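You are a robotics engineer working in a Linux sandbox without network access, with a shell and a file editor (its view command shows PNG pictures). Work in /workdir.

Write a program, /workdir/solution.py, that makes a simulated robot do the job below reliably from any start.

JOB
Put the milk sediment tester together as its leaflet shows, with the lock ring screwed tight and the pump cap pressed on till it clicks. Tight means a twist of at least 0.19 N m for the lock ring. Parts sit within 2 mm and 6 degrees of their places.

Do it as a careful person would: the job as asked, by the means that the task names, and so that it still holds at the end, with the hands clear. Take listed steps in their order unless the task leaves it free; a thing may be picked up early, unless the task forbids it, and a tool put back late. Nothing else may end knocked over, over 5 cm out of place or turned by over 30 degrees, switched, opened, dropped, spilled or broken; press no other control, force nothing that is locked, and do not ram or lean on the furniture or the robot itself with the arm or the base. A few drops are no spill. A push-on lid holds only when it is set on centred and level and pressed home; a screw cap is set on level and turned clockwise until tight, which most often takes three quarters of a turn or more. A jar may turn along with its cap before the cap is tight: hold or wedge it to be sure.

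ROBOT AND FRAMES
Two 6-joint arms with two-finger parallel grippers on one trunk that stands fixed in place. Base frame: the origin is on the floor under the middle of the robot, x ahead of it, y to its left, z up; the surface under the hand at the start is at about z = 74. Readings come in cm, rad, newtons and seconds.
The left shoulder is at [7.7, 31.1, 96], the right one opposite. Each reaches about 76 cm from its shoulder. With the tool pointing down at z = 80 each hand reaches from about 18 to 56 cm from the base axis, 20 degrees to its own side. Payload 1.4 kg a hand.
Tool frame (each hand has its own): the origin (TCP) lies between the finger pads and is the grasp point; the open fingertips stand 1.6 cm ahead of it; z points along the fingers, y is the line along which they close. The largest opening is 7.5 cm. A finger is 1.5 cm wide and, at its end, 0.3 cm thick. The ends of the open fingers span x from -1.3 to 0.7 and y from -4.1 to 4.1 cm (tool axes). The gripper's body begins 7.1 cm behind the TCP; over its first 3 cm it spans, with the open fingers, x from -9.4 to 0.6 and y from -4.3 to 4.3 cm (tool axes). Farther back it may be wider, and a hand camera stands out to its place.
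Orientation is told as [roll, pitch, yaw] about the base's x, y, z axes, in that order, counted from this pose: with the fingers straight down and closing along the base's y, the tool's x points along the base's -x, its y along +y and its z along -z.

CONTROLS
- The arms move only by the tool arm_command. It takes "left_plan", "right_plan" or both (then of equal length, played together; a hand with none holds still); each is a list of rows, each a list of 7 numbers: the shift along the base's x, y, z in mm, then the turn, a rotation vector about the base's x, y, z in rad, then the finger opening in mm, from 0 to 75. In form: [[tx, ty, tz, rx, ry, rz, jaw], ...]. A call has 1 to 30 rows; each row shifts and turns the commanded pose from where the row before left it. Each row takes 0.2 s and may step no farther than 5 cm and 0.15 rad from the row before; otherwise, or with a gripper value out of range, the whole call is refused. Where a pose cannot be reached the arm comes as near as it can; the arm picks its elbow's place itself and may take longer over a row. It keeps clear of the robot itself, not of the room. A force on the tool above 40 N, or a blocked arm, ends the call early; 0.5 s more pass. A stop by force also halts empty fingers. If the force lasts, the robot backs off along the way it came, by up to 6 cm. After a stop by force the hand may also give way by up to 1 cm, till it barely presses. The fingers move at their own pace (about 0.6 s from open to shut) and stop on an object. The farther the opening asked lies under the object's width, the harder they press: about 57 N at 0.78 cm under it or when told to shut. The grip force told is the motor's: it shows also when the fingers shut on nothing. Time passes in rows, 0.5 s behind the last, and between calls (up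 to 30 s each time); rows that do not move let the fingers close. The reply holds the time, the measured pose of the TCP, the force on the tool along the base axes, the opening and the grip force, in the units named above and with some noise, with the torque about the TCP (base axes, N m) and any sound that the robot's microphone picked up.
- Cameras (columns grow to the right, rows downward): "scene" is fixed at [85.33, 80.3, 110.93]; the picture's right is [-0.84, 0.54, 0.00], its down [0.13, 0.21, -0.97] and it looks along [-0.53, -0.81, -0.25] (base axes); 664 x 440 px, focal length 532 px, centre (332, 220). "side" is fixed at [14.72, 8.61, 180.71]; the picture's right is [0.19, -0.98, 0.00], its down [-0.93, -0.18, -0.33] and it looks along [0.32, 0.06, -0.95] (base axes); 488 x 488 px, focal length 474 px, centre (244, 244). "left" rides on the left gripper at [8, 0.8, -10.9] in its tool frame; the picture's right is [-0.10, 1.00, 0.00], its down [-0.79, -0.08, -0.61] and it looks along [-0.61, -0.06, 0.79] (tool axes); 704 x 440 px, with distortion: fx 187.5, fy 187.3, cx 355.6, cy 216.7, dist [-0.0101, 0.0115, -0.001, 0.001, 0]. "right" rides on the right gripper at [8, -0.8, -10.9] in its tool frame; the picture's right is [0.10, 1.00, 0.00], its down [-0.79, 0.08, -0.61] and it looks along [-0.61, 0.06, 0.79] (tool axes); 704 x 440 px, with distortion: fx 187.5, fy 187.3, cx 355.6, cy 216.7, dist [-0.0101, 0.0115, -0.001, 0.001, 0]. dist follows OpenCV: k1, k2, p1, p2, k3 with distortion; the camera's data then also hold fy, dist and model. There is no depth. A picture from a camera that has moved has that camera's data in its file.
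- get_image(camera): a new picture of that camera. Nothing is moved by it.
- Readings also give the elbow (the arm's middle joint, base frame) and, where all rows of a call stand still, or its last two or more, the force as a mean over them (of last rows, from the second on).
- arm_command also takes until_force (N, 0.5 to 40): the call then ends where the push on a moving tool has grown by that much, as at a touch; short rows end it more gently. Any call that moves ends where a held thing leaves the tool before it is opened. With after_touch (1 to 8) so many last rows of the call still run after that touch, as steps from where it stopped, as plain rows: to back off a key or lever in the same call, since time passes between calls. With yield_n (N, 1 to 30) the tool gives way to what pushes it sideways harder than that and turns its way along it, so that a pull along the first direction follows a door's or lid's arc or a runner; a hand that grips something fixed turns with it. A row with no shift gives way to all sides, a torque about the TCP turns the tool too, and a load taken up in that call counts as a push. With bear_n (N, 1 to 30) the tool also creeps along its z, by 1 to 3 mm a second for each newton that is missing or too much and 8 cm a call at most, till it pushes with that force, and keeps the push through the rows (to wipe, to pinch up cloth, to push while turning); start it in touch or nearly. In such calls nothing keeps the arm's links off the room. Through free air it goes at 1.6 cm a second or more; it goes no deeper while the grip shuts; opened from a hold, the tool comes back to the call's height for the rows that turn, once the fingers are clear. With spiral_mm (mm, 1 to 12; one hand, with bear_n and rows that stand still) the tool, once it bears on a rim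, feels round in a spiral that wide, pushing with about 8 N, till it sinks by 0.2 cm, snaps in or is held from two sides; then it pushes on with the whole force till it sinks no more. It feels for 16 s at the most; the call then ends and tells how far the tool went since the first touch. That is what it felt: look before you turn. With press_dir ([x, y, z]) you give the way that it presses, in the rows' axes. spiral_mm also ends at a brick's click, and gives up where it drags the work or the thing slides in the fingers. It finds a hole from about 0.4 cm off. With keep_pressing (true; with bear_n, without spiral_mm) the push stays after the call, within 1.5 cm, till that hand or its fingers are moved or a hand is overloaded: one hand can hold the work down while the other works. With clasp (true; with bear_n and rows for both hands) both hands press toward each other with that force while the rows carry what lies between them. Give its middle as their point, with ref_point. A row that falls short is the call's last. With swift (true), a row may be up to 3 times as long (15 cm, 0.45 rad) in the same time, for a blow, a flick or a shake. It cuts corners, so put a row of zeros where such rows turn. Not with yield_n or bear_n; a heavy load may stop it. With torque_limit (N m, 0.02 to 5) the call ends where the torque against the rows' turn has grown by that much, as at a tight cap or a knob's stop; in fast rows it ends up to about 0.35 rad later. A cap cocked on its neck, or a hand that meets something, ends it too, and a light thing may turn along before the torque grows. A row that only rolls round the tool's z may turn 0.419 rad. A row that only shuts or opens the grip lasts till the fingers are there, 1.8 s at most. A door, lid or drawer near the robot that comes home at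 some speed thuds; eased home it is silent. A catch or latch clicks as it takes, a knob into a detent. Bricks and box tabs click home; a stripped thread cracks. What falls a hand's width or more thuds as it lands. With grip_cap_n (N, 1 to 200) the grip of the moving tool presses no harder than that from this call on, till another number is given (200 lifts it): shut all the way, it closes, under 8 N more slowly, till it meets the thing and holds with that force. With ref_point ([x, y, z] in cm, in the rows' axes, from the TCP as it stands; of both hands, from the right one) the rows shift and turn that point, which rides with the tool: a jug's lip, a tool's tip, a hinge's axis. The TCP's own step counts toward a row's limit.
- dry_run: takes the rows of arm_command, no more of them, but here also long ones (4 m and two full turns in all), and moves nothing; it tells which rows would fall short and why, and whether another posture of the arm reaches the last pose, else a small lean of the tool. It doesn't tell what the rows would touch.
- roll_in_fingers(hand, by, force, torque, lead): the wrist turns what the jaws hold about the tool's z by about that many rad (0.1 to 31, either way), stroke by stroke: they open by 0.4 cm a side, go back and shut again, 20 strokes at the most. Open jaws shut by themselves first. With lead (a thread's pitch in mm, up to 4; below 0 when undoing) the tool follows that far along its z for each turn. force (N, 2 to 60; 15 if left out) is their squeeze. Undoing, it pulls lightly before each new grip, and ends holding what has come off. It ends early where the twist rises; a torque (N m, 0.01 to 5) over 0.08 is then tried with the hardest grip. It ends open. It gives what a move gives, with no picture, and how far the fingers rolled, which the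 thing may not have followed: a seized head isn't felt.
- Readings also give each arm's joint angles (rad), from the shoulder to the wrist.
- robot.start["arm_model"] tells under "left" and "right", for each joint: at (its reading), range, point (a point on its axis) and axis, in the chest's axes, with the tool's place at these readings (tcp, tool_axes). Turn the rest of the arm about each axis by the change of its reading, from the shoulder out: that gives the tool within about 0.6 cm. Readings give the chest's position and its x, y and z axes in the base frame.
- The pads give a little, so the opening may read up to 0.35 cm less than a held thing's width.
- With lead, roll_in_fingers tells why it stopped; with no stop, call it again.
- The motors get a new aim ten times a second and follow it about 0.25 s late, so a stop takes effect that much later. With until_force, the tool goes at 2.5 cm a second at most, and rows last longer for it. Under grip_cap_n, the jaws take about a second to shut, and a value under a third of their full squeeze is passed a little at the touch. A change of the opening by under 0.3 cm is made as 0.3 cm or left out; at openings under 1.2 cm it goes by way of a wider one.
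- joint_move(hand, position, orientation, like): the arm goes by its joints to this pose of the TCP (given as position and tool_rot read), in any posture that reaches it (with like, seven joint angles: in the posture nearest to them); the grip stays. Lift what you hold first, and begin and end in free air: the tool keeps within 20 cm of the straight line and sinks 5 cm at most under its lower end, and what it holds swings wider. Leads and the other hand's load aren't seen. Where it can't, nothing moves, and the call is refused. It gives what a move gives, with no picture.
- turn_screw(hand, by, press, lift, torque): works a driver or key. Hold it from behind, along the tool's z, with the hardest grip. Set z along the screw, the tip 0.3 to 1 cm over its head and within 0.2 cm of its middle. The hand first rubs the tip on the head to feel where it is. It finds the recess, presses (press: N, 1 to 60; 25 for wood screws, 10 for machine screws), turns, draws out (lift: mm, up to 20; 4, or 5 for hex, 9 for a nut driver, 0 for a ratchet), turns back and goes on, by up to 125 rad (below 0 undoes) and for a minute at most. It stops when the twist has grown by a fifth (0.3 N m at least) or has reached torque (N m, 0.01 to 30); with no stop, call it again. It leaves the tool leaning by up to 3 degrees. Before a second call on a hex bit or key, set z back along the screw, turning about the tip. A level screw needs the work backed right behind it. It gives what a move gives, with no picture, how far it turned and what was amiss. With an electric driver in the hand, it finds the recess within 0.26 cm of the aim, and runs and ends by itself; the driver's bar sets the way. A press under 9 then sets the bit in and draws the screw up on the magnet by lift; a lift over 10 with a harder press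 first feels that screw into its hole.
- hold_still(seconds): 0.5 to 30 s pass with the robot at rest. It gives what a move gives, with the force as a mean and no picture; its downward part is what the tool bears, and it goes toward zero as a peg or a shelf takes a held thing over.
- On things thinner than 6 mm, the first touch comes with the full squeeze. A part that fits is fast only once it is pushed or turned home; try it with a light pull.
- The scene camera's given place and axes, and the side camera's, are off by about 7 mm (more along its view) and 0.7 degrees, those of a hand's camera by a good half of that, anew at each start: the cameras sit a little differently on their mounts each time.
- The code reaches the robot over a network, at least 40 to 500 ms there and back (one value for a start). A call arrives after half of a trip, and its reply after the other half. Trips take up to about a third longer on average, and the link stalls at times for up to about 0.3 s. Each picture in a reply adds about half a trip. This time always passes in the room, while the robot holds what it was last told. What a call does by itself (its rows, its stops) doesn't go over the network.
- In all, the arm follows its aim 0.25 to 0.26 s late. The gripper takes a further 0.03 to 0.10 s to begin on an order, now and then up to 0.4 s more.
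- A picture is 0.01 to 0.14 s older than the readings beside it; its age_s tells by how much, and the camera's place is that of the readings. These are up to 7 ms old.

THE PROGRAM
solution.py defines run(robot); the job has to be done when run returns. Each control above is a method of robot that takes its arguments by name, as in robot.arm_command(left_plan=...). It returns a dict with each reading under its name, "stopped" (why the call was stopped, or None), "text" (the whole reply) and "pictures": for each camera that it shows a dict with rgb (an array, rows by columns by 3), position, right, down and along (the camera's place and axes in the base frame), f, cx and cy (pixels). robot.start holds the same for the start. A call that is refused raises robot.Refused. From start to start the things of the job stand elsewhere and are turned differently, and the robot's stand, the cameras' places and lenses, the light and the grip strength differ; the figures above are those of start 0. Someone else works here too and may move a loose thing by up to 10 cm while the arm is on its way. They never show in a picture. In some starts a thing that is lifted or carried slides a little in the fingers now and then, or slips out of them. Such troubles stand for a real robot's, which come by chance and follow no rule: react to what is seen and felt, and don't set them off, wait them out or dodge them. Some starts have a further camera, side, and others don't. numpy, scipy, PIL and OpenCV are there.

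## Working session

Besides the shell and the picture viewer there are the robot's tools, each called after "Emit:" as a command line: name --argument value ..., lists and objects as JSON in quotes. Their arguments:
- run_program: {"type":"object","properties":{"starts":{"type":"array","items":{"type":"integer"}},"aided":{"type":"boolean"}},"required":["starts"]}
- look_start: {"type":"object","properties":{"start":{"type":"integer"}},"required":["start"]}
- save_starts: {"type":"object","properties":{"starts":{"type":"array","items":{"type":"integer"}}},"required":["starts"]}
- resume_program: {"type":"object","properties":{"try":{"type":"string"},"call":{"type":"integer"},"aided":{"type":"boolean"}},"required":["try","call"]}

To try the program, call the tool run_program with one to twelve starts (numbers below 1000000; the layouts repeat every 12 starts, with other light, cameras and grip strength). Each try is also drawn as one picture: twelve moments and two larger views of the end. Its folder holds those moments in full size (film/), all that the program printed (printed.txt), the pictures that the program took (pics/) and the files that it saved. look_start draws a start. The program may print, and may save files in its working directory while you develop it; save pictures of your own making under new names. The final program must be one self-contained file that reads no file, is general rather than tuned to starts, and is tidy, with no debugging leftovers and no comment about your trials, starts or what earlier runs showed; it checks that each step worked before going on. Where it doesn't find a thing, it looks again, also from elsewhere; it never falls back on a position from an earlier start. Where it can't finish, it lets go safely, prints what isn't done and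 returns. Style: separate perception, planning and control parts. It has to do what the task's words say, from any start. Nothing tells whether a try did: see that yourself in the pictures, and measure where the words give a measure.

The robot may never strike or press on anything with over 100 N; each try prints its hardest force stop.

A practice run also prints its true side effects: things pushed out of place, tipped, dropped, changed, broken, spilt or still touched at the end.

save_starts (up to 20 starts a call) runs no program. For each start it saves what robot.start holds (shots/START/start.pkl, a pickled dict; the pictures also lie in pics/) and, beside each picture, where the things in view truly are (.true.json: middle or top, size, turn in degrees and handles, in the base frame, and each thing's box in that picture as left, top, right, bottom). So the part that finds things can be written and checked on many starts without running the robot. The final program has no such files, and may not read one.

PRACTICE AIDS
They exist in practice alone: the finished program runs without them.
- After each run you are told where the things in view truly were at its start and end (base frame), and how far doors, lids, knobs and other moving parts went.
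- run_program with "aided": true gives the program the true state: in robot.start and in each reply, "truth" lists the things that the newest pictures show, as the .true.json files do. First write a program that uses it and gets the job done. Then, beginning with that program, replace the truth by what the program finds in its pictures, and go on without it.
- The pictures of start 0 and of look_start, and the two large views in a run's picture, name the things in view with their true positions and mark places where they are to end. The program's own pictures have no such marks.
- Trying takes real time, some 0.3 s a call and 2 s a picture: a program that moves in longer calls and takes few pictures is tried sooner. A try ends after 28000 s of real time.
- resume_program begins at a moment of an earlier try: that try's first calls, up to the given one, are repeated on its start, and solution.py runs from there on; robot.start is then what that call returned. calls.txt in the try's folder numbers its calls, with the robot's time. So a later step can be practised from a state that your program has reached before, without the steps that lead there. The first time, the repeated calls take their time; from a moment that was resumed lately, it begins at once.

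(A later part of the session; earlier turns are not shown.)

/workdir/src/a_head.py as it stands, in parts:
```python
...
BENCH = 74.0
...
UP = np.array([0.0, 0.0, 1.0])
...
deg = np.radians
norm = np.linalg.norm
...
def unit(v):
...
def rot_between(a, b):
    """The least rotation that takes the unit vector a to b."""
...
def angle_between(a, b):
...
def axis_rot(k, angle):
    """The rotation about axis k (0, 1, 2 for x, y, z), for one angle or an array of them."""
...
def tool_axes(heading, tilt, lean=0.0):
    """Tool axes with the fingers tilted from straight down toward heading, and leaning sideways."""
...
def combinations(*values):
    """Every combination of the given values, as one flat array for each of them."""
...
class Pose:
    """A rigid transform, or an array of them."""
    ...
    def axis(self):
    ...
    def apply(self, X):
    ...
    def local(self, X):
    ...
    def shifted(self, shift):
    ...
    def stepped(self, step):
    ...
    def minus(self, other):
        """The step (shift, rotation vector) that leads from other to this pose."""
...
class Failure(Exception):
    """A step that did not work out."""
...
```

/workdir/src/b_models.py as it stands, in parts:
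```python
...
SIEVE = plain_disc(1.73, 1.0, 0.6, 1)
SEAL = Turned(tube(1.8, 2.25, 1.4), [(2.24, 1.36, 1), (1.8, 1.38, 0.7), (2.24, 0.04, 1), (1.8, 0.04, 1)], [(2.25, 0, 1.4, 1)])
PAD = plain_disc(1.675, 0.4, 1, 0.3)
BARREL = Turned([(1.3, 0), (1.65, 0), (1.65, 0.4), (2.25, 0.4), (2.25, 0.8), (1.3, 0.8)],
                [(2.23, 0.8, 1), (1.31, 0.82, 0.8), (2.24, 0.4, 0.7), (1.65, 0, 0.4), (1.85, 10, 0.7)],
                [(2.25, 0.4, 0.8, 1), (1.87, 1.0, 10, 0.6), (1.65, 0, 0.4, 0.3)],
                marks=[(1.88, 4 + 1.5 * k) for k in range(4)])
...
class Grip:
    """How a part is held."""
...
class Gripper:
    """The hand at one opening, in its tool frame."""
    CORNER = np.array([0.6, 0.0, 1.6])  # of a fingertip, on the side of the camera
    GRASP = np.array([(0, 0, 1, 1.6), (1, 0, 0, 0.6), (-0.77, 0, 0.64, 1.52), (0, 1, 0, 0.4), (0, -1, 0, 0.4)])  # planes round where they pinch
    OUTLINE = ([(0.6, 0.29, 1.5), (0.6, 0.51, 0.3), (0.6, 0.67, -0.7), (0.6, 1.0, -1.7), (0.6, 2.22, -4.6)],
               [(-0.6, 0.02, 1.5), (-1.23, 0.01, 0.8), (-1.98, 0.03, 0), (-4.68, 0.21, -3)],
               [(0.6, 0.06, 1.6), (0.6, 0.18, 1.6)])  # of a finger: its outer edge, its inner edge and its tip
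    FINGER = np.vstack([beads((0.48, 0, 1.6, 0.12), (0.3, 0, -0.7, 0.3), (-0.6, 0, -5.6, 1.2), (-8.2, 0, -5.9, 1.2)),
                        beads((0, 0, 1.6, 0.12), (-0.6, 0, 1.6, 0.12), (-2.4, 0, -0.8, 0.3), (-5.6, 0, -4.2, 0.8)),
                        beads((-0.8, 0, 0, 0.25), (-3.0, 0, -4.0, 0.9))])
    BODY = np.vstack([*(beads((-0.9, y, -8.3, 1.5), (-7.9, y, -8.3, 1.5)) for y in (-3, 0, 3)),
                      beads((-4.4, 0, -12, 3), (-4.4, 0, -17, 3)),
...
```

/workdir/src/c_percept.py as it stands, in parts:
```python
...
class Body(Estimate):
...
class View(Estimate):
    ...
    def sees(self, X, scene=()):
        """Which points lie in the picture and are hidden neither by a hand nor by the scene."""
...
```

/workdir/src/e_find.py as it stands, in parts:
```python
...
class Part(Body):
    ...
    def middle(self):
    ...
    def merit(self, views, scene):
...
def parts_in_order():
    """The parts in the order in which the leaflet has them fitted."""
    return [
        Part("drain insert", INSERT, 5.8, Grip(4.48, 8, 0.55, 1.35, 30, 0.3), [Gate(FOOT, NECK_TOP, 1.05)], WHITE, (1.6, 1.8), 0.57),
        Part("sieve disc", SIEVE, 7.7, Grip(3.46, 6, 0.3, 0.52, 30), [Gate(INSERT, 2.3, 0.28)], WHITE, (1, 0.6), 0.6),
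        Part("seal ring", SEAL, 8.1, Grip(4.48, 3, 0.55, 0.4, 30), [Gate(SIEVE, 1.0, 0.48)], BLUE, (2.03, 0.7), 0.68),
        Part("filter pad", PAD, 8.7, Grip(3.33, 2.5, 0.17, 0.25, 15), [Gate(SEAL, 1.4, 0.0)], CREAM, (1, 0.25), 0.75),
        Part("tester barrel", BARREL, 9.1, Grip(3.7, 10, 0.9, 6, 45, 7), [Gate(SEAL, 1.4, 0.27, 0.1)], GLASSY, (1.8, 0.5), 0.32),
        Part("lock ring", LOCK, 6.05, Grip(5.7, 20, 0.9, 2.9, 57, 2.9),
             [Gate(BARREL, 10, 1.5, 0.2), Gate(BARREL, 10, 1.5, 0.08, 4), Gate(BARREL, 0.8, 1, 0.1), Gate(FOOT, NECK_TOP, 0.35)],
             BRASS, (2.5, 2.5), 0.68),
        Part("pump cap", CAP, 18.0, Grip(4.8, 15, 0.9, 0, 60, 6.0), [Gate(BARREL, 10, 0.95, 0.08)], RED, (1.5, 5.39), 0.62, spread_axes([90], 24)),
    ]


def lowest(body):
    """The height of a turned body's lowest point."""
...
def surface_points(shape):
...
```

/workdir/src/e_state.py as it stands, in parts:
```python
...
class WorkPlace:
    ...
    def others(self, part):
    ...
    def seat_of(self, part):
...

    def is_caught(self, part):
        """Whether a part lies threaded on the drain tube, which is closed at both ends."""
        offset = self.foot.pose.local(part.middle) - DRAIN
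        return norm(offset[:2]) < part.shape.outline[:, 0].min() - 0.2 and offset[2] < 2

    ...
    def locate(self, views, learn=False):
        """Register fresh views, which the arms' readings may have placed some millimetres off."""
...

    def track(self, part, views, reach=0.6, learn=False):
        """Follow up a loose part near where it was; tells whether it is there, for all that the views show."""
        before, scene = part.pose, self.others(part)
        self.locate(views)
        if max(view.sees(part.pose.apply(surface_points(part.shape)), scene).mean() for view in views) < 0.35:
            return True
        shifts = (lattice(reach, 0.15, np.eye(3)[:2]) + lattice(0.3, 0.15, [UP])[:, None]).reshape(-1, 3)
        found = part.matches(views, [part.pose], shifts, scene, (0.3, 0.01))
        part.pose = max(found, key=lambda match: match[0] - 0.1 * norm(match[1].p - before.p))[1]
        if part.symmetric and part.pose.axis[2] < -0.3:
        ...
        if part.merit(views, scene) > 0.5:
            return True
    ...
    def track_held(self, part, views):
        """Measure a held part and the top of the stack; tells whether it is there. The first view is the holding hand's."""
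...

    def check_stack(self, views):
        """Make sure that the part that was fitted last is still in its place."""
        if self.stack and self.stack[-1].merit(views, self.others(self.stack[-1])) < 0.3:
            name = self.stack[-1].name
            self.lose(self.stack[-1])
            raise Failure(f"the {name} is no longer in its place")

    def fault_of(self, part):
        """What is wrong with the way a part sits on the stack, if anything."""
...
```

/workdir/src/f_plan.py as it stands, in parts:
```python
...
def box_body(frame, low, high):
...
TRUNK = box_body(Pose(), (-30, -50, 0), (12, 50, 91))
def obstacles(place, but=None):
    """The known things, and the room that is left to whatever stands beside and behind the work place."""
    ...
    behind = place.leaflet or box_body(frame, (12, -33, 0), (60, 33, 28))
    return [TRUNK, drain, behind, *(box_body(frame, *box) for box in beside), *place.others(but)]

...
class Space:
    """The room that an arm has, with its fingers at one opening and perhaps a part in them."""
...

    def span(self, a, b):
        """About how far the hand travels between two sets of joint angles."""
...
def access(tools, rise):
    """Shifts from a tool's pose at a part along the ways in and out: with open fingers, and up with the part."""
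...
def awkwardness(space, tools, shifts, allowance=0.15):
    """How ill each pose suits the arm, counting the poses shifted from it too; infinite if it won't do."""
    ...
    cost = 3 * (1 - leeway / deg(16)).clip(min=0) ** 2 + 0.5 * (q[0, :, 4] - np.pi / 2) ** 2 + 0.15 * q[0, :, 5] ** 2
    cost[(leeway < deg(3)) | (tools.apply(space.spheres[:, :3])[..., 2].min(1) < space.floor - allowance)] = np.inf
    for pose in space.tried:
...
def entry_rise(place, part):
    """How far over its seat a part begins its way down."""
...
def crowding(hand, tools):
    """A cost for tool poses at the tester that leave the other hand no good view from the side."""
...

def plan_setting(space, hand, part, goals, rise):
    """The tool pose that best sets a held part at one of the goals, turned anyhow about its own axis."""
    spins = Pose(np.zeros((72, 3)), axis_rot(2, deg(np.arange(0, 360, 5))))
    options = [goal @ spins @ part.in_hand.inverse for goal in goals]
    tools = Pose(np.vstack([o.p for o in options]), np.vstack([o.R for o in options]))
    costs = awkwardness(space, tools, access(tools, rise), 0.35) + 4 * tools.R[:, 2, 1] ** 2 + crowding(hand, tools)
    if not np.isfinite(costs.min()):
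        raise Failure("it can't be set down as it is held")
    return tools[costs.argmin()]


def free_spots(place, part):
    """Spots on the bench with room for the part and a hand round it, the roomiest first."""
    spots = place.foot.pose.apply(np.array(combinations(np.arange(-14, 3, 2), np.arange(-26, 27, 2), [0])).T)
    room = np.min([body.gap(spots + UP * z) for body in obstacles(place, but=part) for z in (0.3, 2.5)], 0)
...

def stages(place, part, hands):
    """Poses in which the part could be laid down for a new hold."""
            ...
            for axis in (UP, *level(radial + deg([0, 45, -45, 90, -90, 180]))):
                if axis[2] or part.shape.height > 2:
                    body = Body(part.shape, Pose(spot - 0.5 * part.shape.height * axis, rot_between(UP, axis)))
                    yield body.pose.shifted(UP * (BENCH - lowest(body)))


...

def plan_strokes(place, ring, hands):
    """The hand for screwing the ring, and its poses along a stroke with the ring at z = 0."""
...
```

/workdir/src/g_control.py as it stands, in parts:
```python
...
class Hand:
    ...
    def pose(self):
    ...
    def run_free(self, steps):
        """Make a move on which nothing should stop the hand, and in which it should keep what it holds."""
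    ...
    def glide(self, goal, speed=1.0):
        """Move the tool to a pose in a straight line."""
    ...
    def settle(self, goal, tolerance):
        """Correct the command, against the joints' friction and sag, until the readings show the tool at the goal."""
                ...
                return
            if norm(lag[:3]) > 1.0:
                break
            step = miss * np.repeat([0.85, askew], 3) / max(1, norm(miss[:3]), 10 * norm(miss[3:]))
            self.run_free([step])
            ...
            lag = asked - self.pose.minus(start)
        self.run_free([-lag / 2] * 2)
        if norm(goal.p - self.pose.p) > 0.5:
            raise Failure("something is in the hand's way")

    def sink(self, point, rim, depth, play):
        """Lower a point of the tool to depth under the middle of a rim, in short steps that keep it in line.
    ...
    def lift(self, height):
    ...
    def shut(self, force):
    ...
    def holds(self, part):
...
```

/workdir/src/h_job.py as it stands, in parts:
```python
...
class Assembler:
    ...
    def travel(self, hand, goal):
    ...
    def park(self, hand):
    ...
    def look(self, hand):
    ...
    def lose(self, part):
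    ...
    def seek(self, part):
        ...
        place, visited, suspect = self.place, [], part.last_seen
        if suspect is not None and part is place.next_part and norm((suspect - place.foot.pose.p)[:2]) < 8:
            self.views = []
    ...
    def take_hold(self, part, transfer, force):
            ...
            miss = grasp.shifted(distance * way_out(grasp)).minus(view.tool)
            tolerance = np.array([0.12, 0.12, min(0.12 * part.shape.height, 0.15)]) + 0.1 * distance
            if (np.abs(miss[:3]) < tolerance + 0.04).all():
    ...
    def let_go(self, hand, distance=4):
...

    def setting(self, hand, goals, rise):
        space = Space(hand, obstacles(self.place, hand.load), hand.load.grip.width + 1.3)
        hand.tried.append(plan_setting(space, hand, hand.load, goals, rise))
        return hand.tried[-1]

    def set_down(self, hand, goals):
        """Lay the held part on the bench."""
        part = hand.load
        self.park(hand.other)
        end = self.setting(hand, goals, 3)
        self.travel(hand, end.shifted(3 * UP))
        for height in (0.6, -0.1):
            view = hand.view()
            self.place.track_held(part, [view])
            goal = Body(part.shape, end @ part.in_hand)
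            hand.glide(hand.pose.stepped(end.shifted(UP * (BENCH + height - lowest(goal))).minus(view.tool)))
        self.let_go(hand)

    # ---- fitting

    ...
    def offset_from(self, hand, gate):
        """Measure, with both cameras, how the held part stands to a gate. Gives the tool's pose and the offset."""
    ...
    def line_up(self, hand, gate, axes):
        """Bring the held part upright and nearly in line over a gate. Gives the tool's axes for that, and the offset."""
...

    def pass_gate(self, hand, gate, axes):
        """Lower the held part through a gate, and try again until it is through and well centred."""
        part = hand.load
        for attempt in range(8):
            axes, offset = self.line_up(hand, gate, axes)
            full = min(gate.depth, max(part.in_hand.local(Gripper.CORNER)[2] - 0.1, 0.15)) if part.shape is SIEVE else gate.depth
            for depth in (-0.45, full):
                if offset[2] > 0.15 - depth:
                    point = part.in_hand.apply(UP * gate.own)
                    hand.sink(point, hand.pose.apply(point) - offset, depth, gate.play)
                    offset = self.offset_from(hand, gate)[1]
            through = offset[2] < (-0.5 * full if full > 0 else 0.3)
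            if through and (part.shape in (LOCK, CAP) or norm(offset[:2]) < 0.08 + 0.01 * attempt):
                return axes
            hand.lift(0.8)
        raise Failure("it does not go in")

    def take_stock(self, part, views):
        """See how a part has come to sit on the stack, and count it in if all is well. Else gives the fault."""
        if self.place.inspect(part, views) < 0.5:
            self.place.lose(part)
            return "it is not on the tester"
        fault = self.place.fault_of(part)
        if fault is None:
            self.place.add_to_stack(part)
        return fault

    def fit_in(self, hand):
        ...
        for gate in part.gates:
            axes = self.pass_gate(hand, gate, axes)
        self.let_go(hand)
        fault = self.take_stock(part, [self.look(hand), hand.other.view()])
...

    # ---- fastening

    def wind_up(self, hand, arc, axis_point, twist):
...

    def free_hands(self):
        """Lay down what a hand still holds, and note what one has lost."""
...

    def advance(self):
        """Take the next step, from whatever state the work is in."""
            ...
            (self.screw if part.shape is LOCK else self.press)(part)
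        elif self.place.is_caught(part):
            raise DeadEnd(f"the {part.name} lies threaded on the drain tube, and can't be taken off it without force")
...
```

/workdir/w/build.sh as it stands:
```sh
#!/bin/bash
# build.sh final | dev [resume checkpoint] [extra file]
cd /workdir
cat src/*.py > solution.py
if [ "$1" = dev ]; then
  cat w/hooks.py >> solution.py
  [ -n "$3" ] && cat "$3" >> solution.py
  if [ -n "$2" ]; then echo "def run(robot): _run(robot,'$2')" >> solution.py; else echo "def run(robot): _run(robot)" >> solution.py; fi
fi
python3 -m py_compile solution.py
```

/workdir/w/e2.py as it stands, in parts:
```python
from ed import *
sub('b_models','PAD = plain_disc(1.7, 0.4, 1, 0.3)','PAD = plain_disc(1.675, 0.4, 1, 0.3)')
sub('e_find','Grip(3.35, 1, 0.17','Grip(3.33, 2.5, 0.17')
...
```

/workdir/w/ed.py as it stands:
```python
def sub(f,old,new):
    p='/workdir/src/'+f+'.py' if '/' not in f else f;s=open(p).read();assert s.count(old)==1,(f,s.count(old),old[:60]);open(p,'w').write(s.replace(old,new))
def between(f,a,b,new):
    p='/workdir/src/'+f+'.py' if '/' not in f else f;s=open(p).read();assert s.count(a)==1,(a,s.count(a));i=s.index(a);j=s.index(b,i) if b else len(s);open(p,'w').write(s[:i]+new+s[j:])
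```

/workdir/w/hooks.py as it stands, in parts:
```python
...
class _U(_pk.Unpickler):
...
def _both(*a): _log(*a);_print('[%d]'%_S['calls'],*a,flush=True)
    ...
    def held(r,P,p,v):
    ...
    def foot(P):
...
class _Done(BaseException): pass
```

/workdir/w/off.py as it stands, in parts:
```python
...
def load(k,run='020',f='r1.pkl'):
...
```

```bash
cd /workdir; grep -h "TRUE off" runs/03[1-7]_*/log.txt | cut -c1-200; grep -n "" runs/037_start2/log.txt | sed -n '20,128p' | cut -c1-150 | grep -v "track\|search" | tail -50
```

```text
[887 1247s] TRUE off drai [0 1 0] siev [0 0 0] seal [0 0 0] filt [-1  1  0] test [0 0 0] lock [1 1 0] pump [0 0 0]
[1286 1730s] TRUE off drai [0 0 0] siev [1 1 0] seal [1 1 0] filt [1 1 0] test [0 0 0] lock [0 0 0] pump [0 0 0]
[906 1254s] TRUE off drai [0 0 0] siev [0 0 0] seal [0 0 0] filt [0 0 0] test [-1  1  0] lock [0 0 0] pump [ 106   31 -196]
[1378 1793s] TRUE off drai [-1  0  0] siev [-1 -1  0] seal [-1  0  0] filt [-1  0  0] test [-1  0  0] lock [0 0 0] pump [-1  0  0]
[681 1008s] TRUE off drai [0 0 0] siev [0 1 0] seal [0 0 0] filt [-148 -202  -87] test [ -25 -289  -91] lock [-134  -65  -61] pump [  -1 -177 -197]
[198 410s] TRUE off drai [0 0 0] siev [ -3 142 -58] seal [  65 -100  -81] filt [-90 140 -65] test [-120 -299  -91] lock [ -28 -235  -61] pump [-100  -77 -197]
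[702 1051s] TRUE off drai [0 0 0] siev [-1  1  0] seal [0 1 0] filt [-1  1  0] test [0 0 0] lock [0 0 0] pump [ 106   31 -197]
[551 1182s] TRUE off drai [0 0 0] siev [1 1 0] seal [ 86 -12 -81] filt [-90 140 -65] test [-107  -62  -91] lock [-148   18  -61] pump [ -17 -158 -197]
[46 76s] TRUE off drai [ 85 214 -59] siev [ 87 112 -55] seal [-81  49 -81] filt [ 43 162 -65] test [-161  -44  -91] lock [-119 -277  -61] pump [  -7 -136 -197]
[46 74s] TRUE off drai [ 71  81 -59] siev [-44 137 -61] seal [  9 315 -81] filt [-85 133 -65] test [ -25 -289  -91] lock [-134  -64  -61] pump [  -1 -177 -197]
[46 68s] TRUE off drai [-125  252  -59] siev [ -3 142 -58] seal [  65 -100  -81] filt [-90 140 -65] test [-120 -299  -91] lock [ -28 -235  -61] pump [-100  -77 -197]
[46 80s] TRUE off drai [ -42 -139  -59] siev [-26 136 -55] seal [-20 247 -81] filt [-79 141 -65] test [-141  -85  -91] lock [-141 -284  -61] pump [  50 -192 -197]
[46 79s] TRUE off drai [-45 277 -59] siev [-18 142 -55] seal [-109   45  -81] filt [-90 140 -65] test [-84 -58 -91] lock [ -23 -256  -61] pump [ 106   31 -197]
[46 86s] TRUE off drai [ 94 -33 -59] siev [-16 143 -55] seal [ 17 237 -81] filt [-92 142 -65] test [  29 -255  -91] lock [-122  -53  -61] pump [ -73 -182 -197]
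[46 75s] TRUE off drai [ 53 285 -59] siev [-19 143 -55] seal [ 86   8 -81] filt [-90 140 -65] test [-107  -62  -91] lock [-148   18  -61] pump [ -17 -158 -197]
[46 72s] TRUE off drai [ 22 291 -59] siev [-13 142 -55] seal [-111   27  -81] filt [-90 140 -65] test [-156  -81  -91] lock [100  61 -61] pump [   3 -208 -197]
[46 70s] TRUE off drai [-106  196  -59] siev [  5 136 -62] seal [-31 204 -81] filt [-90 140 -65] test [-96  -1 -91] lock [-107  -89  -61] pump [-112 -261 -197]
[46 78s] TRUE off drai [-151  -22  -59] siev [-26 140 -55] seal [ 94 -59 -81] filt [-89 142 -65] test [   6 -100  -91] lock [ -95 -120  -61] pump [ -34 -224 -197]
[46 71s] TRUE off drai [-193   70  -59] siev [-37 137 -58] seal [-94 318 -81] filt [-90 140 -65] test [108 139 -91] lock [  44 -242  -61] pump [-126 -196 -197]
[46 71s] TRUE off drai [-76 -37 -59] siev [-37 144 -58] seal [-64 262 -81] filt [-90 140 -65] test [-193  -66  -91] lock [125 103 -61] pump [  85  -54 -197]
[279 492s] TRUE off drai [0 0 0] siev [1 1 0] seal [ 96   8 -81] filt [-90 140 -65] test [-107  -62  -91] lock [-148   18  -61] pump [ -17 -158 -197]
[69 115s] TRUE off drai [ 84 213 -59] siev [ 86 111 -55] seal [-82  48 -81] filt [ 42 161 -65] test [-162  -45  -91] lock [-120 -278  -61] pump [  -8 -137 -197]
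[483 672s] TRUE off drai [0 0 0] siev [ 0 -1  0] seal [-1 -1  0] filt [ 0 -1  0] test [ -25 -289  -91] lock [-134  -65  -61] pump [  -1 -177 -197]
[1043 1587s] TRUE off drai [0 0 0] siev [1 0 0] seal [0 0 0] filt [1 1 0] test [0 1 0] lock [0 0 0] pump [ 0  1 -1]
[1039 1858s] TRUE off drai [ 0 -1  0] siev [ 3 -4  3] seal [ 3 -4  0] filt [ 3 -3  3] test [-120 -299  -91] lock [ -28 -235  -61] pump [-100  -77 -197]
[332 479s] TRUE off drai [1 0 0] siev [1 0 0] seal [-230 -230  144] filt [-90 140 -65] test [-84 -58 -91] lock [ -23 -256  -61] pump [ 106   31 -197]
[1055 1671s] TRUE off drai [0 0 0] siev [-1 -1  0] seal [ 0 -1  0] filt [ 0 -1  0] test [0 0 0] lock [0 0 0] pump [ 0  0 -1]
73:[356 755s] #56 held sieve  0.85 off [-2.6  2.2  4.8] tilt 0.7/1 true off [-3.  3.  4.] in hand [0.78 0.01 1.8 ]
74:[360 759s] #57 held sieve  0.75 off [ 0.1  0.7 14. ] tilt 0.5/1 true off [ 0.  1. 13.] in hand [0.79 0.01 1.78]
75:[364 764s] #58 held sieve  0.77 off [0.4 0.4 7.2] tilt 0.3/1 true off [0. 1. 7.] in hand [0.8  0.01 1.78]
76:[371 772s] #59 held sieve  0.86 off [ 1.6 -1.4  3.4] tilt 0.4/1 true off [ 2. -1.  3.] in hand [0.85 0.01 1.71]
77:[374 775s] #60 held sieve  0.86 off [ 1.3 -1.   2.9] tilt 0.7/1 true off [1. 0. 3.] in hand [0.82 0.01 1.74]
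78:[378 780s] #61 held sieve  0.78 off [-0.4  0.2 16.2] tilt 0.4/1 true off [-1.  1. 16.] in hand [0.81 0.02 1.76]
79:[383 785s] #62 held sieve  0.74 off [-0.4 -0.2  8. ] tilt 0.5/1 true off [-1.  0.  7.] in hand [0.82 0.02 1.77]
80:[389 792s] #63 held sieve  0.88 off [ 0.7 -1.2  3.6] tilt 0.4/0 true off [ 1. -1.  3.] in hand [0.83 0.01 1.75]
81:[392 795s] #64 held sieve  0.82 off [-0.6 -0.3  3.8] tilt 0.7/1 true off [-1.  0.  3.] in hand [0.81 0.01 1.77]
82:[395 798s] #65 held sieve  0.74 off [-1.4  1.2 13.7] tilt 1.0/1 true off [-2.  2. 13.] in hand [0.81 0.01 1.76]
83:[400 804s] #66 held sieve  0.75 off [-0.5  0.7  5.1] tilt 1.2/1 true off [-1.  1.  5.] in hand [0.8  0.01 1.82]
84:[410 817s] #67 held sieve  0.90 off [ 1.4 -0.9  3.6] tilt 0.5/1 true off [ 1. -1.  3.] in hand [ 0.8  -0.    1.79]
85:[413 820s] #68 held sieve  0.77 off [ 0.3 -0.3  3.6] tilt 0.5/1 true off [0. 0. 3.] in hand [ 0.79 -0.01  1.81]
86:[417 824s] #69 held sieve  0.68 off [ 0.7 -0.7 16.8] tilt 1.2/1 true off [ 0.  0. 17.] in hand [0.81 0.01 1.83]
87:[423 832s] #70 held sieve  0.69 off [ 0.6 -0.3  8.6] tilt 0.7/1 true off [0. 0. 8.] in hand [0.81 0.02 1.79]
88:[433 844s] #71 held sieve  0.87 off [ 2.1 -1.3  3.3] tilt 1.3/1 true off [ 2. -1.  3.] in hand [0.8  0.   1.78]
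89:[436 847s] #72 held sieve  0.84 off [-0.5  0.5  3.5] tilt 0.8/1 true off [-1.  1.  3.] in hand [0.79 0.01 1.8 ]
90:[441 853s] #73 held sieve  0.74 off [-0.2 -0.  14. ] tilt 0.5/1 true off [-1.  0. 13.] in hand [0.79 0.01 1.78]
91:[446 859s] #74 held sieve  0.70 off [ 0.7 -0.4  8.8] tilt 0.2/0 true off [0. 0. 8.] in hand [0.79 0.   1.8 ]
92:[454 869s] #75 held sieve  0.91 off [ 1.9 -1.1  3.3] tilt 0.9/1 true off [ 1. -1.  3.] in hand [0.8  0.   1.79]
93:[457 872s] #76 held sieve  0.82 off [-1.5  1.2  4. ] tilt 0.2/1 true off [-2.  2.  4.] in hand [0.78 0.01 1.81]
94:[460 875s] #77 held sieve  0.72 off [-0.   0.5 15. ] tilt 0.5/1 true off [ 0.  1. 14.] in hand [0.81 0.02 1.75]
95:[465 881s] #78 held sieve  0.82 off [-0.2  0.6  6. ] tilt 0.7/1 true off [-1.  1.  5.] in hand [0.82 0.02 1.74]
96:[474 892s] #79 held sieve  0.88 off [ 1.8 -0.9  3.4] tilt 1.0/1 true off [1. 0. 3.] in hand [ 0.8  -0.01  1.79]
97:[475 895s] sieve disc: it does not go in
98:[475 895s] ==== checkpoint sieve
99:[480 907s] #80 held sieve  1.33 off [-138.8  259.8  -44.1] tilt 1.1/1  est-true [-1.5  0.8  0.4] tilt 1/1 in hand [0.76 0.01 1.81]
100:[482 910s] #81 held sieve  1.20 off [-138.2  259.5  -67.7] tilt 1.8/1  est-true [-1.   0.6 -0.1] tilt 2/1 in hand [0.72 0.   1.88]
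101:[486 917s] PLAN sieve disc cost 0.3 right hd 60 tilt 35 stage None
105:[507 955s] shut right 3.39
106:[509 957s] #85 held sieve  0.94 off [-146.6  261.1  -57.3] tilt 1.1/1  est-true [-2.2  3.2  0.3] tilt 1/1 in hand [0.65 0.01 2.09]
107:[518 974s] top merit 1.12
108:[520 974s] #86 held sieve  0.97 off [-2.7 -5.7 26.7] tilt 1.5/1 true off [-3. -5. 26.] in hand [ 0.86 -0.03  1.67]
109:[524 980s] #87 held sieve  1.11 off [ 0.7  0.6 26.3] tilt 0.7/1 true off [ 0.  2. 26.] in hand [ 0.85 -0.02  1.69]
110:[531 989s] #88 held sieve  0.79 off [-0.8  0.6  7. ] tilt 1.3/1 true off [-1.  1.  7.] in hand [ 0.84 -0.    1.73]
111:[540 1000s] #89 held sieve  0.92 off [1.4 1.  2.6] tilt 2.0/1 true off [2. 1. 3.] in hand [ 0.83 -0.01  1.74]
112:[543 1003s] #90 held sieve  1.00 off [-0.7 -0.2  3.1] tilt 1.5/0 true off [-1.  0.  3.] in hand [ 0.84 -0.01  1.73]
113:[548 1009s] #91 held sieve  0.94 off [ 0.8 -0.7 16. ] tilt 0.2/1 true off [ 0.  0. 16.] in hand [ 0.86 -0.01  1.7 ]
114:[553 1015s] #92 held sieve  0.82 off [ 1.1 -0.7  8.3] tilt 0.2/1 true off [1. 0. 8.] in hand [ 0.87 -0.01  1.68]
115:[567 1033s] #93 held sieve  0.87 off [-0.5 -0.1  3.2] tilt 0.7/0 true off [1. 1. 3.] in hand [ 0.91 -0.02  1.61]
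116:[573 1041s] #94 held sieve  1.11 off [-0.2 -0.4  0.6] tilt 0.7/0 true off [-1.  0.  0.] in hand [ 0.91 -0.02  1.61]
117:[573 1041s] ==== checkpoint seal
118:[573 1041s] PLAN seal ring cost 0.1 right hd 50 tilt 29 stage None
122:[597 1082s] shut right 4.44
123:[599 1085s] #98 held seal r 1.14 off [  65.6 -100.2  -54.9] tilt 0.5/0  est-true [ 0.9  1.8 -0.4] tilt 0/0 in hand [ 0.36 -0.01  2.06]
124:[606 1097s] top merit 1.07
125:[608 1097s] #99 held seal r 1.11 off [ 0.1 -0.7 39.2] tilt 0.6/1 true off [-1.  0. 39.] in hand [ 0.37 -0.02  2.04]
126:[616 1108s] #100 held seal r 1.02 off [-0.3 -0.3  8.9] tilt 1.0/0 true off [0. 0. 9.] in hand [ 0.38 -0.01  2.  ]
127:[622 1116s] #101 held seal r 0.90 off [-0.5  0.2  0.8] tilt 0.8/0 true off [-1.  0.  1.] in hand [ 0.4  -0.04  2.01]
128:[628 1124s] #102 held seal r 1.01 off [-0.9  0.6  0.3] tilt 1.4/0 true off [-1.  0.  0.] in hand [ 0.4  -0.04  2.01]
```

```bash
cd /workdir/w; cat > /tmp/e.py <<'EOF'
from ed import *
# 1 visibility
sub('e_state','''    def track(self, part, views, reach=0.6, learn=False):''','''    def in_sight(self, part, views, points):
        """The share of these points of a part that the best of the views shows."""
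        return max(view.sees(part.pose.apply(points), self.others(part)).mean() for view in views)

    def track(self, part, views, reach=0.6, learn=False):''')
sub('e_state','''        if max(view.sees(part.pose.apply(surface_points(part.shape)), scene).mean() for view in views) < 0.35:''','''        if self.in_sight(part, views, surface_points(part.shape)) < 0.35:''')
between('e_state','    def check_stack','    def fault_of','''    def check_stack(self, views):
        """Make sure, as far as the views show it, that the part that was fitted last is still in its place."""
        for top in self.stack[-1:]:
            if self.in_sight(top, views, top.probes) > 0.5 and top.merit(views, self.others(top)) < 0.3:
                self.lose(top)
                raise Failure(f"the {top.name} is no longer in its place")

''')
sub('e_state','''    def is_caught(self, part):''','''    def is_near_tester(self, point):
        return point is not None and norm((point - self.foot.pose.p)[:2]) < 8

    def is_lodged(self, part):
        """Whether the pad has sunk into the seal, where the fingers can't take it."""
        offset = part.pose.p - self.seat_of(part).p
        return part.shape is PAD and norm(offset[:2]) < 0.8 and -0.3 < offset[2] < 0.65

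    def is_caught(self, part):''')
# 2 settle
sub('g_control','''            if norm(lag[:3]) > 1.0:
                break
''','''            if norm(lag[:3]) > 1.6:
                self.run_free([-lag / 2] * 2)
                raise Failure("something is in the hand's way")
''')
sub('g_control','''        self.run_free([-lag / 2] * 2)
        if norm(goal.p - self.pose.p) > 0.5:
            raise Failure("something is in the hand's way")

    def sink''','''        if lag[2] < -0.3:
            self.lift(-lag[2])

    def sink''')
# 3 line_up
sub('h_job','''        part = hand.load
        for _ in range(5):
            tool, offset = self.offset_from(hand, gate)
            if angle_between(axes @ part.in_hand.axis, UP) > deg(1):
                axes = rot_between(axes @ part.in_hand.axis, UP) @ axes
            if norm(offset[:2]) < 0.3 and offset[2] > 0.3 and angle_between(part.pose.axis, UP) < deg(1.8):''','''        part = hand.load
        tilt = deg(1.8 if part.shape.height > 3 else 3)
        for _ in range(6):
            tool, offset = self.offset_from(hand, gate)
            if angle_between(axes @ part.in_hand.axis, UP) > tilt / 2:
                axes = rot_between(axes @ part.in_hand.axis, UP) @ axes
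            if norm(offset[:2]) < 0.3 and offset[2] > 0.3 and angle_between(part.pose.axis, UP) < tilt:''')
# 4,5
sub('e_find','Grip(3.46, 6, 0.3, 0.52, 30)','Grip(3.46, 6, 0.28, 0.62, 25)')
sub('e_find','Grip(4.48, 3, 0.55, 0.4, 30)','Grip(4.48, 5.5, 0.55, 0.4, 30)')
sub('h_job','min(0.12 * part.shape.height, 0.15)]) + 0.1 * distance','np.clip(0.08 * part.shape.height, 0.05, 0.15)]) + 0.1 * distance')
between('h_job','    def pass_gate','    def take_stock','''    def pass_gate(self, hand, gate, axes):
        """Lower the held part through a gate, and try again until it is through."""
        part = hand.load
        for attempt in range(8):
            axes, offset = self.line_up(hand, gate, axes)
            full = gate.depth
            if part.shape is SIEVE:  # the fingertips come to rest on the rim
                full = np.clip(part.in_hand.local(Gripper.CORNER)[2] - 0.58, 0.05, full)
            for depth in (-0.45, full):
                if offset[2] > 0.15 - depth:
                    point = part.in_hand.apply(UP * gate.own)
                    hand.sink(point, hand.pose.apply(point) - offset, depth, gate.play)
                    offset = self.offset_from(hand, gate)[1]
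            centred = norm(offset[:2]) < 0.08 + 0.01 * attempt
            if offset[2] < -max(0.5 * full, 0.12) or centred and offset[2] < (0.3 if part.shape is PAD else -0.5 * full + 0.03):
                return axes, offset
            hand.lift(0.8)
        raise Failure("it does not go in")

    def centre(self, hand, gate, offset):
        """Use the play of a part that is through its gate to bring it to the middle."""
        for _ in range(3):
            if norm(offset[:2]) > 0.08:
                hand.settle(hand.pose.shifted(-offset * (1, 1, 0)), (0.04, 0.04, 0.15))
                offset = self.offset_from(hand, gate)[1]

''')
sub('h_job','''            axes = self.pass_gate(hand, gate, axes)
        self.let_go(hand)''','''            axes, offset = self.pass_gate(hand, gate, axes)
        if part.shape in (SEAL, BARREL):  # the lock ring has to pass over them
            self.centre(hand, gate, offset)
        self.let_go(hand)''')
sub('h_job','''    # ---- fastening
''','''    def tamp(self, pad):
        """With the shut fingertips, draw a lodged pad in from its high side and press it down lightly."""
        top, high = self.place.seat_of(pad).apply(UP * pad.shape.height), -unit(pad.pose.axis * (1, 1, 0))
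        hand, tool = plan_touch(self.place, pad, top + 0.7 * high, self.hands)
        self.park(hand.other)
        hand.shut(5)
        self.travel(hand, tool.shifted(2.5 * UP))
        self.place.locate([self.look(hand)])
        for reach in (0.7, 0.3, -0.1):
            hand.sink(Gripper.TIP, top + reach * high, 0.05, 0.3)
        hand.glide(hand.pose.shifted(5 * UP))
        self.lose(pad)

    # ---- fastening
''')
sub('b_models','''    GRASP = np''','''    TIP = np.array([0.2, 0.0, 1.75])  # where the shut fingers touch
    GRASP = np''')
sub('f_plan','''def plan_strokes(''','''def plan_touch(place, part, point, hands):
    """The hand, and its pose, with which to touch a point of a part from above."""
    R = tool_axes(*combinations(deg(np.arange(-120, 121, 15)), deg([6, 14])))
    tools = Pose(point - R @ Gripper.TIP, R)
    costs = np.array([awkwardness(Space(hand, obstacles(place, but=part), 0), tools, [UP, 5 * UP]) for hand in hands])
    if not np.isfinite(costs.min()):
        raise Failure("there is no way to reach it")
    h, k = np.unravel_index(costs.argmin(), costs.shape)
    return hands[h], tools[k]


def plan_strokes(''')
sub('h_job','''        elif self.place.is_caught(part):''','''        elif self.place.is_lodged(part):
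            self.tamp(part)
        elif self.place.is_caught(part):''')
sub('h_job','''if suspect is not None and part is place.next_part and norm((suspect - place.foot.pose.p)[:2]) < 8:''','''if part is place.next_part and place.is_near_tester(suspect):''')
# ghosts
sub('f_plan','''    return [TRUNK, drain, behind, *(box_body(frame, *box) for box in beside), *place.others(but)]''','''    maybe_fitted = [Body(part.shape, place.seat_of(part)) for part in place.parts if part.pose is None and place.is_near_tester(part.last_seen)]
    return [TRUNK, drain, behind, *(box_body(frame, *box) for box in beside), *place.others(but), *maybe_fitted]''')
# 6 set down
sub('f_plan','''    def span(self, a, b):''','''    def over_floor(self, tools):
        """How high the hand's lowest point is over the floor, at each of the poses."""
        return (tools.apply(self.spheres[:, :3])[..., 2] - self.spheres[:, 3]).min(-1) - self.floor

    def span(self, a, b):''')
sub('f_plan','''(tools.apply(space.spheres[:, :3])[..., 2].min(1) < space.floor - allowance)''','''(space.over_floor(tools) < -allowance)''')
between('f_plan','def plan_setting','def free_spots','''def plan_setting(space, hand, part, goals, rise):
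    """The tool pose that best sets a held part at one of the goals, turned anyhow about the upright; it may end just over it."""
    spins = axis_rot(2, deg(np.arange(0, 360, 5)))
    options = [goal @ Pose(np.zeros((len(spins), 3)), spins) @ part.in_hand.inverse for goal in goals]
    tools = Pose(np.vstack([o.p for o in options]), np.vstack([o.R for o in options]))
    drops = (-space.over_floor(tools) - 0.1).clip(0, 2)
    tools = tools.shifted(np.outer(drops, UP))
    costs = awkwardness(space, tools, access(tools, rise), 0.35) + 4 * tools.R[:, 2, 1] ** 2 + crowding(hand, tools) + 4 * drops
    if not np.isfinite(costs.min()):
        raise Failure("it can't be set down as it is held")
    return tools[costs.argmin()]


'''.replace("turned anyhow about the upright; it may end just over it","turned anyhow about its own axis; or just over it"))
between('h_job','    def setting','    # ---- fitting','''    def setting(self, hand, goals, rise):
        space = Space(hand, obstacles(self.place, hand.load), hand.load.grip.width + 1.3)
        hand.tried.append(plan_setting(space, hand, hand.load, goals, rise))
        return hand.tried[-1]

    def set_down(self, hand, goals):
        """Lay the held part on the bench."""
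        part = hand.load
        self.park(hand.other)
        end = self.setting(hand, goals, 3)
        self.travel(hand, end.shifted(3 * UP))
        for height in (0.6, -0.1):
            view = hand.view()
            self.place.track_held(part, [view])
            room = min(lowest(Body(part.shape, end @ part.in_hand)) - BENCH, Space(hand, [], hand.opening).over_floor(end) + 0.1)
            hand.glide(hand.pose.stepped(end.shifted(UP * (height - room)).minus(view.tool)))
        self.let_go(hand)

''')
between('h_job','    def free_hands','    def advance','''    def put_away(self, hand):
        """Lift the held part clear and lay it on the bench: squarely if that can be done, else as it is held."""
        part, place = hand.load, self.place
        part.pose = hand.pose @ part.in_hand
        offset = part.pose.p - place.seat_of(part).p
        at_tester = part is place.next_part and norm(offset[:2]) < 3
        hand.glide(hand.pose.shifted(UP * max(3, at_tester * (entry_rise(place, part) - offset[2]))))
        goals = list(stages(place, part, [hand]))
        try:
            self.set_down(hand, goals)
        except Failure:
            if hand.load is None or not hand.holds(part):
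                raise
            self.set_down(hand, [on_bench(part.shape, goal.p, part.pose.axis) for goal in goals])
        if at_tester and place.stack:
            self.lose(place.stack[-1])

    def free_hands(self):
        """Lay down what a hand still holds, and note what one has lost."""
        for hand in self.hands:
            part = hand.load
            if part is not None and hand.holds(part):
                self.put_away(hand)
            elif part is not None:
                self.let_go(hand)
                self.lose(part)
                part.last_seen[2] = BENCH + 1.5

''')
sub('f_plan','''                if axis[2] or part.shape.height > 2:
                    body = Body(part.shape, Pose(spot - 0.5 * part.shape.height * axis, rot_between(UP, axis)))
                    yield body.pose.shifted(UP * (BENCH - lowest(body)))
''','''                if axis[2] or part.shape.height > 2:
                    yield on_bench(part.shape, spot, axis)
''')
sub('f_plan','''def stages(''','''def on_bench(shape, spot, axis):
    """The pose in which a shape with its axis this way touches the bench at a spot."""
    body = Body(shape, Pose(spot - 0.5 * shape.height * axis, rot_between(UP, axis)))
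    return body.pose.shifted(UP * (BENCH - lowest(body)))


def stages(''')
EOF
python3 /tmp/e.py 2>&1 || true; PYTHONPATH=. python3 /tmp/e.py; grep -n "corner\|CORNER" ../src/h_job.py
```

```text
Traceback (most recent call last):
  File "/tmp/e.py", line 1, in <module>
    from ed import *
ModuleNotFoundError: No module named 'ed'
229:                full = np.clip(part.in_hand.local(Gripper.CORNER)[2] - 0.58, 0.05, full)
```

```bash
cd /workdir/w; python3 - <<'EOF'
from ed import *
sub('h_job','[2] - 0.58, 0.05, full)','[2] - 0.2, 0.05, full)')
EOF
cat > x_tamp.py <<'EOF'
def _exp(self):
    P=self.place;part=P.next_part
    for k in range(4):
        if part in P.stack: break
        try: self.advance()
        except Failure as f: _both('FAIL',f)
        _both('pad true',np.round(np.array(_S['truth'][part.name]['centre'])-_S['foot'](P),2),_S['truth'][part.name]['tilt'])
    raise _Done()
Assembler.assemble=_exp
EOF
./build.sh dev /workdir/runs/037_start2/ck_704.pkl w/x_tamp.py; ls /workdir/runs/037_start2/ck_*
```

```text
/workdir/runs/037_start2/ck_1009.pkl
/workdir/runs/037_start2/ck_1022.pkl
/workdir/runs/037_start2/ck_133.pkl
/workdir/runs/037_start2/ck_255.pkl
/workdir/runs/037_start2/ck_274.pkl
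/workdir/runs/037_start2/ck_289.pkl
/workdir/runs/037_start2/ck_46.pkl
/workdir/runs/037_start2/ck_475.pkl
/workdir/runs/037_start2/ck_573.pkl
/workdir/runs/037_start2/ck_628.pkl
/workdir/runs/037_start2/ck_704.pkl
/workdir/runs/037_start2/ck_721.pkl
/workdir/runs/037_start2/ck_737.pkl
/workdir/runs/037_start2/ck_752.pkl
/workdir/runs/037_start2/ck_765.pkl
/workdir/runs/037_start2/ck_776.pkl
/workdir/runs/037_start2/ck_780.pkl
/workdir/runs/037_start2/ck_818.pkl
/workdir/runs/037_start2/ck_833.pkl
/workdir/runs/037_start2/ck_855.pkl
/workdir/runs/037_start2/ck_868.pkl
/workdir/runs/037_start2/ck_878.pkl
/workdir/runs/037_start2/ck_888.pkl
/workdir/runs/037_start2/ck_925.pkl
/workdir/runs/037_start2/ck_937.pkl
/workdir/runs/037_start2/ck_94.pkl
/workdir/runs/037_start2/ck_980.pkl
/workdir/runs/037_start2/ck_993.pkl
```

Emit:
resume_program --try "037_start2" --call 704 --aided true

```text
start 2: the program ran to its end; ended at 1234 s after 0 calls; force stops 0; side effects: none; picture: runs/038_start2/film.png
truly, at the start (base frame, cm): drain insert middle [39.5, 20.2, 75.1], turned 50.0 degrees; sieve disc middle [51.7, 9.2, 76.4], turned -86.0 degrees; seal ring middle [58.5, -15.0, 74.7], turned 59.0 degrees; filter pad middle [43.0, 9.0, 76.4], turned -90.0 degrees; tester barrel middle [40.0, -34.9, 79.0], turned -14.0 degrees; lock ring middle [49.2, -28.5, 76.2], turned -124.0 degrees; pump cap middle [42.0, -12.7, 76.4], turned -128.0 degrees; test sample middle [39.0, 38.5, 78.0], turned -90.0 degrees; test sample middle [39.0, 46.0, 78.0], turned -90.0 degrees; test sample middle [39.0, 53.5, 78.0], turned -90.0 degrees; test sample middle [46.5, 38.5, 78.0], turned -90.0 degrees; test sample middle [46.5, 46.0, 78.0], turned -90.0 degrees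; test sample middle [46.5, 53.5, 78.0], turned -90.0 degrees; test sample middle [54.0, 38.5, 78.0], turned -90.0 degrees; test sample middle [54.0, 53.5, 78.0], turned -90.0 degrees; clamp knob middle [46.0, -47.5, 75.1], turned -90.0 degrees
truly, at the end (base frame, cm): drain insert middle [52.0, -5.0, 80.9], turned 7.0 degrees; sieve disc middle [51.9, -5.1, 82.4], turned -114.0 degrees; seal ring middle [51.9, -5.1, 82.8], turned 47.0 degrees; filter pad middle [52.0, -5.2, 83.1], turned -98.0 degrees; tester barrel middle [40.0, -34.9, 79.0], turned -14.0 degrees; lock ring middle [49.2, -28.5, 76.2], turned -124.0 degrees; pump cap middle [42.0, -12.7, 76.4], turned -128.0 degrees; leaflet middle [76.1, -12.1, 87.3], turned -87.0 degrees; clamp knob middle [46.0, -47.5, 75.1], turned -90.0 degrees; rubber stopper middle [48.2, -55.5, 75.9], turned -90.0 degrees; rubber stopper middle [43.0, -55.5, 75.9], turned -90.0 degrees; rubber stopper middle [37.8, -55.5, 75.9], turned -90.0 degrees; stand cover middle [60.5, -56.0, 75.5], turned -90.0 degrees; test sample middle [54.0, 38.5, 78.0], turned -90.0 degrees; test sample middle [46.5, 38.5, 78.0], turned -90.0 degrees; test sample middle [39.0, 38.5, 78.0], turned -90.0 degrees
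[704] FAIL there is no way to reach it
[704] pad true [ 0.  -0.2  9.1] 6
[704] FAIL there is no way to reach it
[704] pad true [ 0.  -0.2  9.1] 6
[704] FAIL there is no way to reach it
[704] pad true [ 0.  -0.2  9.1] 6
[704] FAIL there is no way to reach it
[704] pad true [ 0.  -0.2  9.1] 6
[704] TRUE off drai [0 0 0] siev [-1 -1  2] seal [-1 -1  0] filt [ 0 -2  2] test [-120 -299  -91] lock [ -28 -235  -61] pump [-100  -77 -197]
[704] END real 0s cpu 1s stack 3
```

```bash
cd /workdir/w; cat dbg.py | head -40; cat > /tmp/t.py <<'EOF'
import pickle
f=open('/workdir/runs/037_start2/snaps.pkl','rb')
while 1:
    try: n,name,b,T=pickle.load(f)
    except EOFError: break
    if 92<=n<=122: print(n,name,*[(T[k]['centre'],T[k].get('tilt')) for k in('drain insert','sieve disc','seal ring','filter pad')])
EOF
python3 /tmp/t.py
```

```text
from lib import *
import time
exec(compile(open('/workdir/w/hooks.py').read(),'hooks','exec'))
_CONST={id(v):k for k,v in list(globals().items()) if isinstance(v,(Turned,Group,Colour)) or k=='_new'}
def records(f):
    out=[]
    with open(f,'rb') as fh:
        while True:
            try: out.append(pickle.load(fh))
            except (EOFError,pickle.UnpicklingError): return out
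def rundir(r): return glob.glob(f'/workdir/runs/{r}')[0]
SN={}
def snap(r,n):
    if r not in SN: SN[r]={s[0]:s for s in records(rundir(r)+'/snaps.pkl')}
    s=SN[r][n];P,a,k=_loads(s[2]);return P,a,k,s[3]
def rec(r): return records(rundir(r)+'/rec.pkl')
START=pickle.load(open('/workdir/shots/5/start.pkl','rb'))
ARMS={n:Arm(START['arm_model'][n],np.array(START['chest position'])) for n in HANDS}
def rpose(r,n):
    roll,pitch,yaw=r[n+'_tool_rot'];return Pose(r[n+'_position'],tool_axes(yaw,-pitch,roll))
S_=_S;loads=_loads
import os
def refresh(P):
    fresh={p.name:p for p in parts_in_order()}
    for p in P.parts:
        for k in('grip','gates','clarity','core','probes','colour'): setattr(p,k,getattr(fresh[p.name],k))
        p.__dict__.setdefault('doubt',0.15)
92 track_held ([51.9, -5.0, 80.9], 0) ([52.1, -5.0, 83.0], 1) ([58.5, -15.0, 74.7], 0) ([43.0, 9.0, 76.4], 0)
93 track_held ([52.0, -5.0, 81.0], 0) ([52.1, -4.9, 82.5], 0) ([58.5, -15.0, 74.7], 0) ([43.0, 9.0, 76.4], 0)
94 inspect ([52.0, -5.0, 80.9], 0) ([51.9, -5.0, 82.2], 0) ([58.5, -15.0, 74.7], 0) ([43.0, 9.0, 76.4], 0)
95 track ([52.0, -5.0, 80.9], 0) ([51.9, -5.0, 82.2], 0) ([58.5, -15.0, 74.7], 0) ([43.0, 9.0, 76.4], 0)
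96 track ([52.0, -5.0, 80.9], 0) ([51.9, -5.0, 82.2], 0) ([58.5, -15.0, 74.7], 0) ([43.0, 9.0, 76.4], 0)
97 track ([52.0, -5.0, 80.9], 0) ([51.9, -5.0, 82.2], 0) ([58.5, -15.0, 74.7], 0) ([43.0, 9.0, 76.4], 0)
98 track_held ([52.0, -5.0, 80.9], 0) ([51.9, -5.0, 82.2], 0) ([58.4, -15.1, 77.3], 0) ([43.0, 9.0, 76.4], 0)
99 track_held ([52.0, -5.0, 80.9], 0) ([51.9, -5.0, 82.2], 0) ([51.9, -5.0, 86.7], 1) ([43.0, 9.0, 76.4], 0)
100 track_held ([52.0, -5.0, 80.9], 0) ([51.9, -5.0, 82.2], 0) ([52.0, -5.0, 83.7], 0) ([43.0, 9.0, 76.4], 0)
101 track_held ([52.0, -5.0, 80.9], 0) ([51.9, -5.0, 82.2], 0) ([51.9, -5.0, 82.9], 0) ([43.0, 9.0, 76.4], 0)
102 inspect ([52.0, -5.0, 80.9], 0) ([51.9, -5.0, 82.2], 0) ([51.9, -5.0, 82.8], 0) ([43.0, 9.0, 76.4], 0)
103 track ([52.0, -5.0, 80.9], 0) ([51.9, -5.0, 82.2], 0) ([51.9, -5.0, 82.8], 0) ([43.0, 9.0, 76.4], 0)
104 track ([52.0, -5.0, 80.9], 0) ([51.9, -5.0, 82.2], 0) ([51.9, -5.0, 82.8], 0) ([43.0, 9.0, 76.4], 0)
105 track ([52.0, -5.0, 80.9], 0) ([51.9, -5.0, 82.2], 0) ([51.9, -5.0, 82.8], 0) ([43.0, 9.0, 76.4], 0)
106 track ([52.0, -5.0, 80.9], 0) ([51.9, -5.0, 82.2], 0) ([51.9, -5.0, 82.8], 0) ([43.0, 9.0, 76.4], 0)
107 track_held ([52.0, -5.0, 80.9], 0) ([51.9, -5.0, 82.2], 0) ([51.9, -5.0, 82.8], 0) ([42.9, 9.1, 78.9], 1)
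108 track_held ([52.0, -5.0, 80.9], 0) ([51.9, -5.0, 82.2], 0) ([51.9, -5.0, 82.8], 0) ([52.0, -5.1, 86.3], 1)
109 track_held ([52.0, -5.0, 80.9], 0) ([51.9, -5.0, 82.2], 0) ([51.9, -5.0, 82.8], 0) ([51.8, -4.9, 84.2], 1)
110 track_held ([52.0, -5.0, 80.9], 0) ([51.9, -5.0, 82.2], 0) ([51.9, -5.0, 82.8], 0) ([51.9, -4.9, 83.6], 1)
111 track_held ([52.0, -5.0, 80.9], 0) ([51.9, -5.0, 82.2], 0) ([51.9, -4.9, 82.8], 0) ([51.7, -4.7, 83.7], 0)
112 track_held ([52.0, -5.0, 80.9], 0) ([51.9, -5.0, 82.2], 0) ([51.9, -4.9, 82.8], 0) ([51.9, -4.9, 84.5], 1)
113 track_held ([52.0, -5.0, 80.9], 0) ([51.9, -5.0, 82.2], 0) ([51.9, -4.9, 82.8], 0) ([51.9, -4.9, 84.2], 1)
114 track_held ([52.0, -5.0, 80.9], 0) ([51.9, -5.0, 82.2], 0) ([51.9, -5.0, 82.8], 0) ([51.9, -4.9, 83.6], 1)
115 inspect ([52.0, -5.0, 80.9], 0) ([51.9, -5.1, 82.4], 6) ([51.9, -5.1, 82.8], 0) ([52.0, -5.2, 83.1], 6)
116 track ([52.0, -5.0, 80.9], 0) ([51.9, -5.1, 82.4], 6) ([51.9, -5.1, 82.8], 0) ([52.0, -5.2, 83.1], 6)
117 track ([52.0, -5.0, 80.9], 0) ([51.9, -5.1, 82.4], 6) ([51.9, -5.1, 82.8], 0) ([52.0, -5.2, 83.1], 6)
118 track ([52.0, -5.0, 80.9], 0) ([52.0, -4.9, 82.2], 0) ([52.0, -4.9, 82.8], 0) ([52.0, -4.9, 82.9], 0)
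119 track ([52.0, -5.0, 80.9], 0) ([52.0, -4.9, 82.2], 0) ([52.0, -4.9, 82.8], 0) ([52.0, -4.9, 82.9], 0)
120 track ([52.0, -5.0, 80.9], 0) ([52.0, -4.9, 82.2], 0) ([52.0, -4.9, 82.8], 0) ([52.0, -4.9, 82.9], 0)
121 track ([52.0, -5.0, 80.9], 0) ([52.0, -4.9, 82.2], 0) ([52.0, -4.9, 82.8], 0) ([52.0, -4.9, 82.9], 0)
122 inspect ([52.0, -5.0, 80.9], 0) ([51.9, -5.4, 82.5], 9) ([51.9, -5.4, 82.8], 0) ([52.0, -5.9, 83.5], 14)
```

```bash
cd /workdir/w; python3 - <<'EOF'
from ed import *
sub('f_plan','deg([6, 14])))','deg([12, 22, 32, 42])))')
sub('b_models','np.array([0.2, 0.0, 1.75])','np.array([0.55, 0.0, 1.75])')
EOF
./build.sh dev /workdir/runs/037_start2/ck_704.pkl w/x_tamp.py
```

```text
(no output)
```

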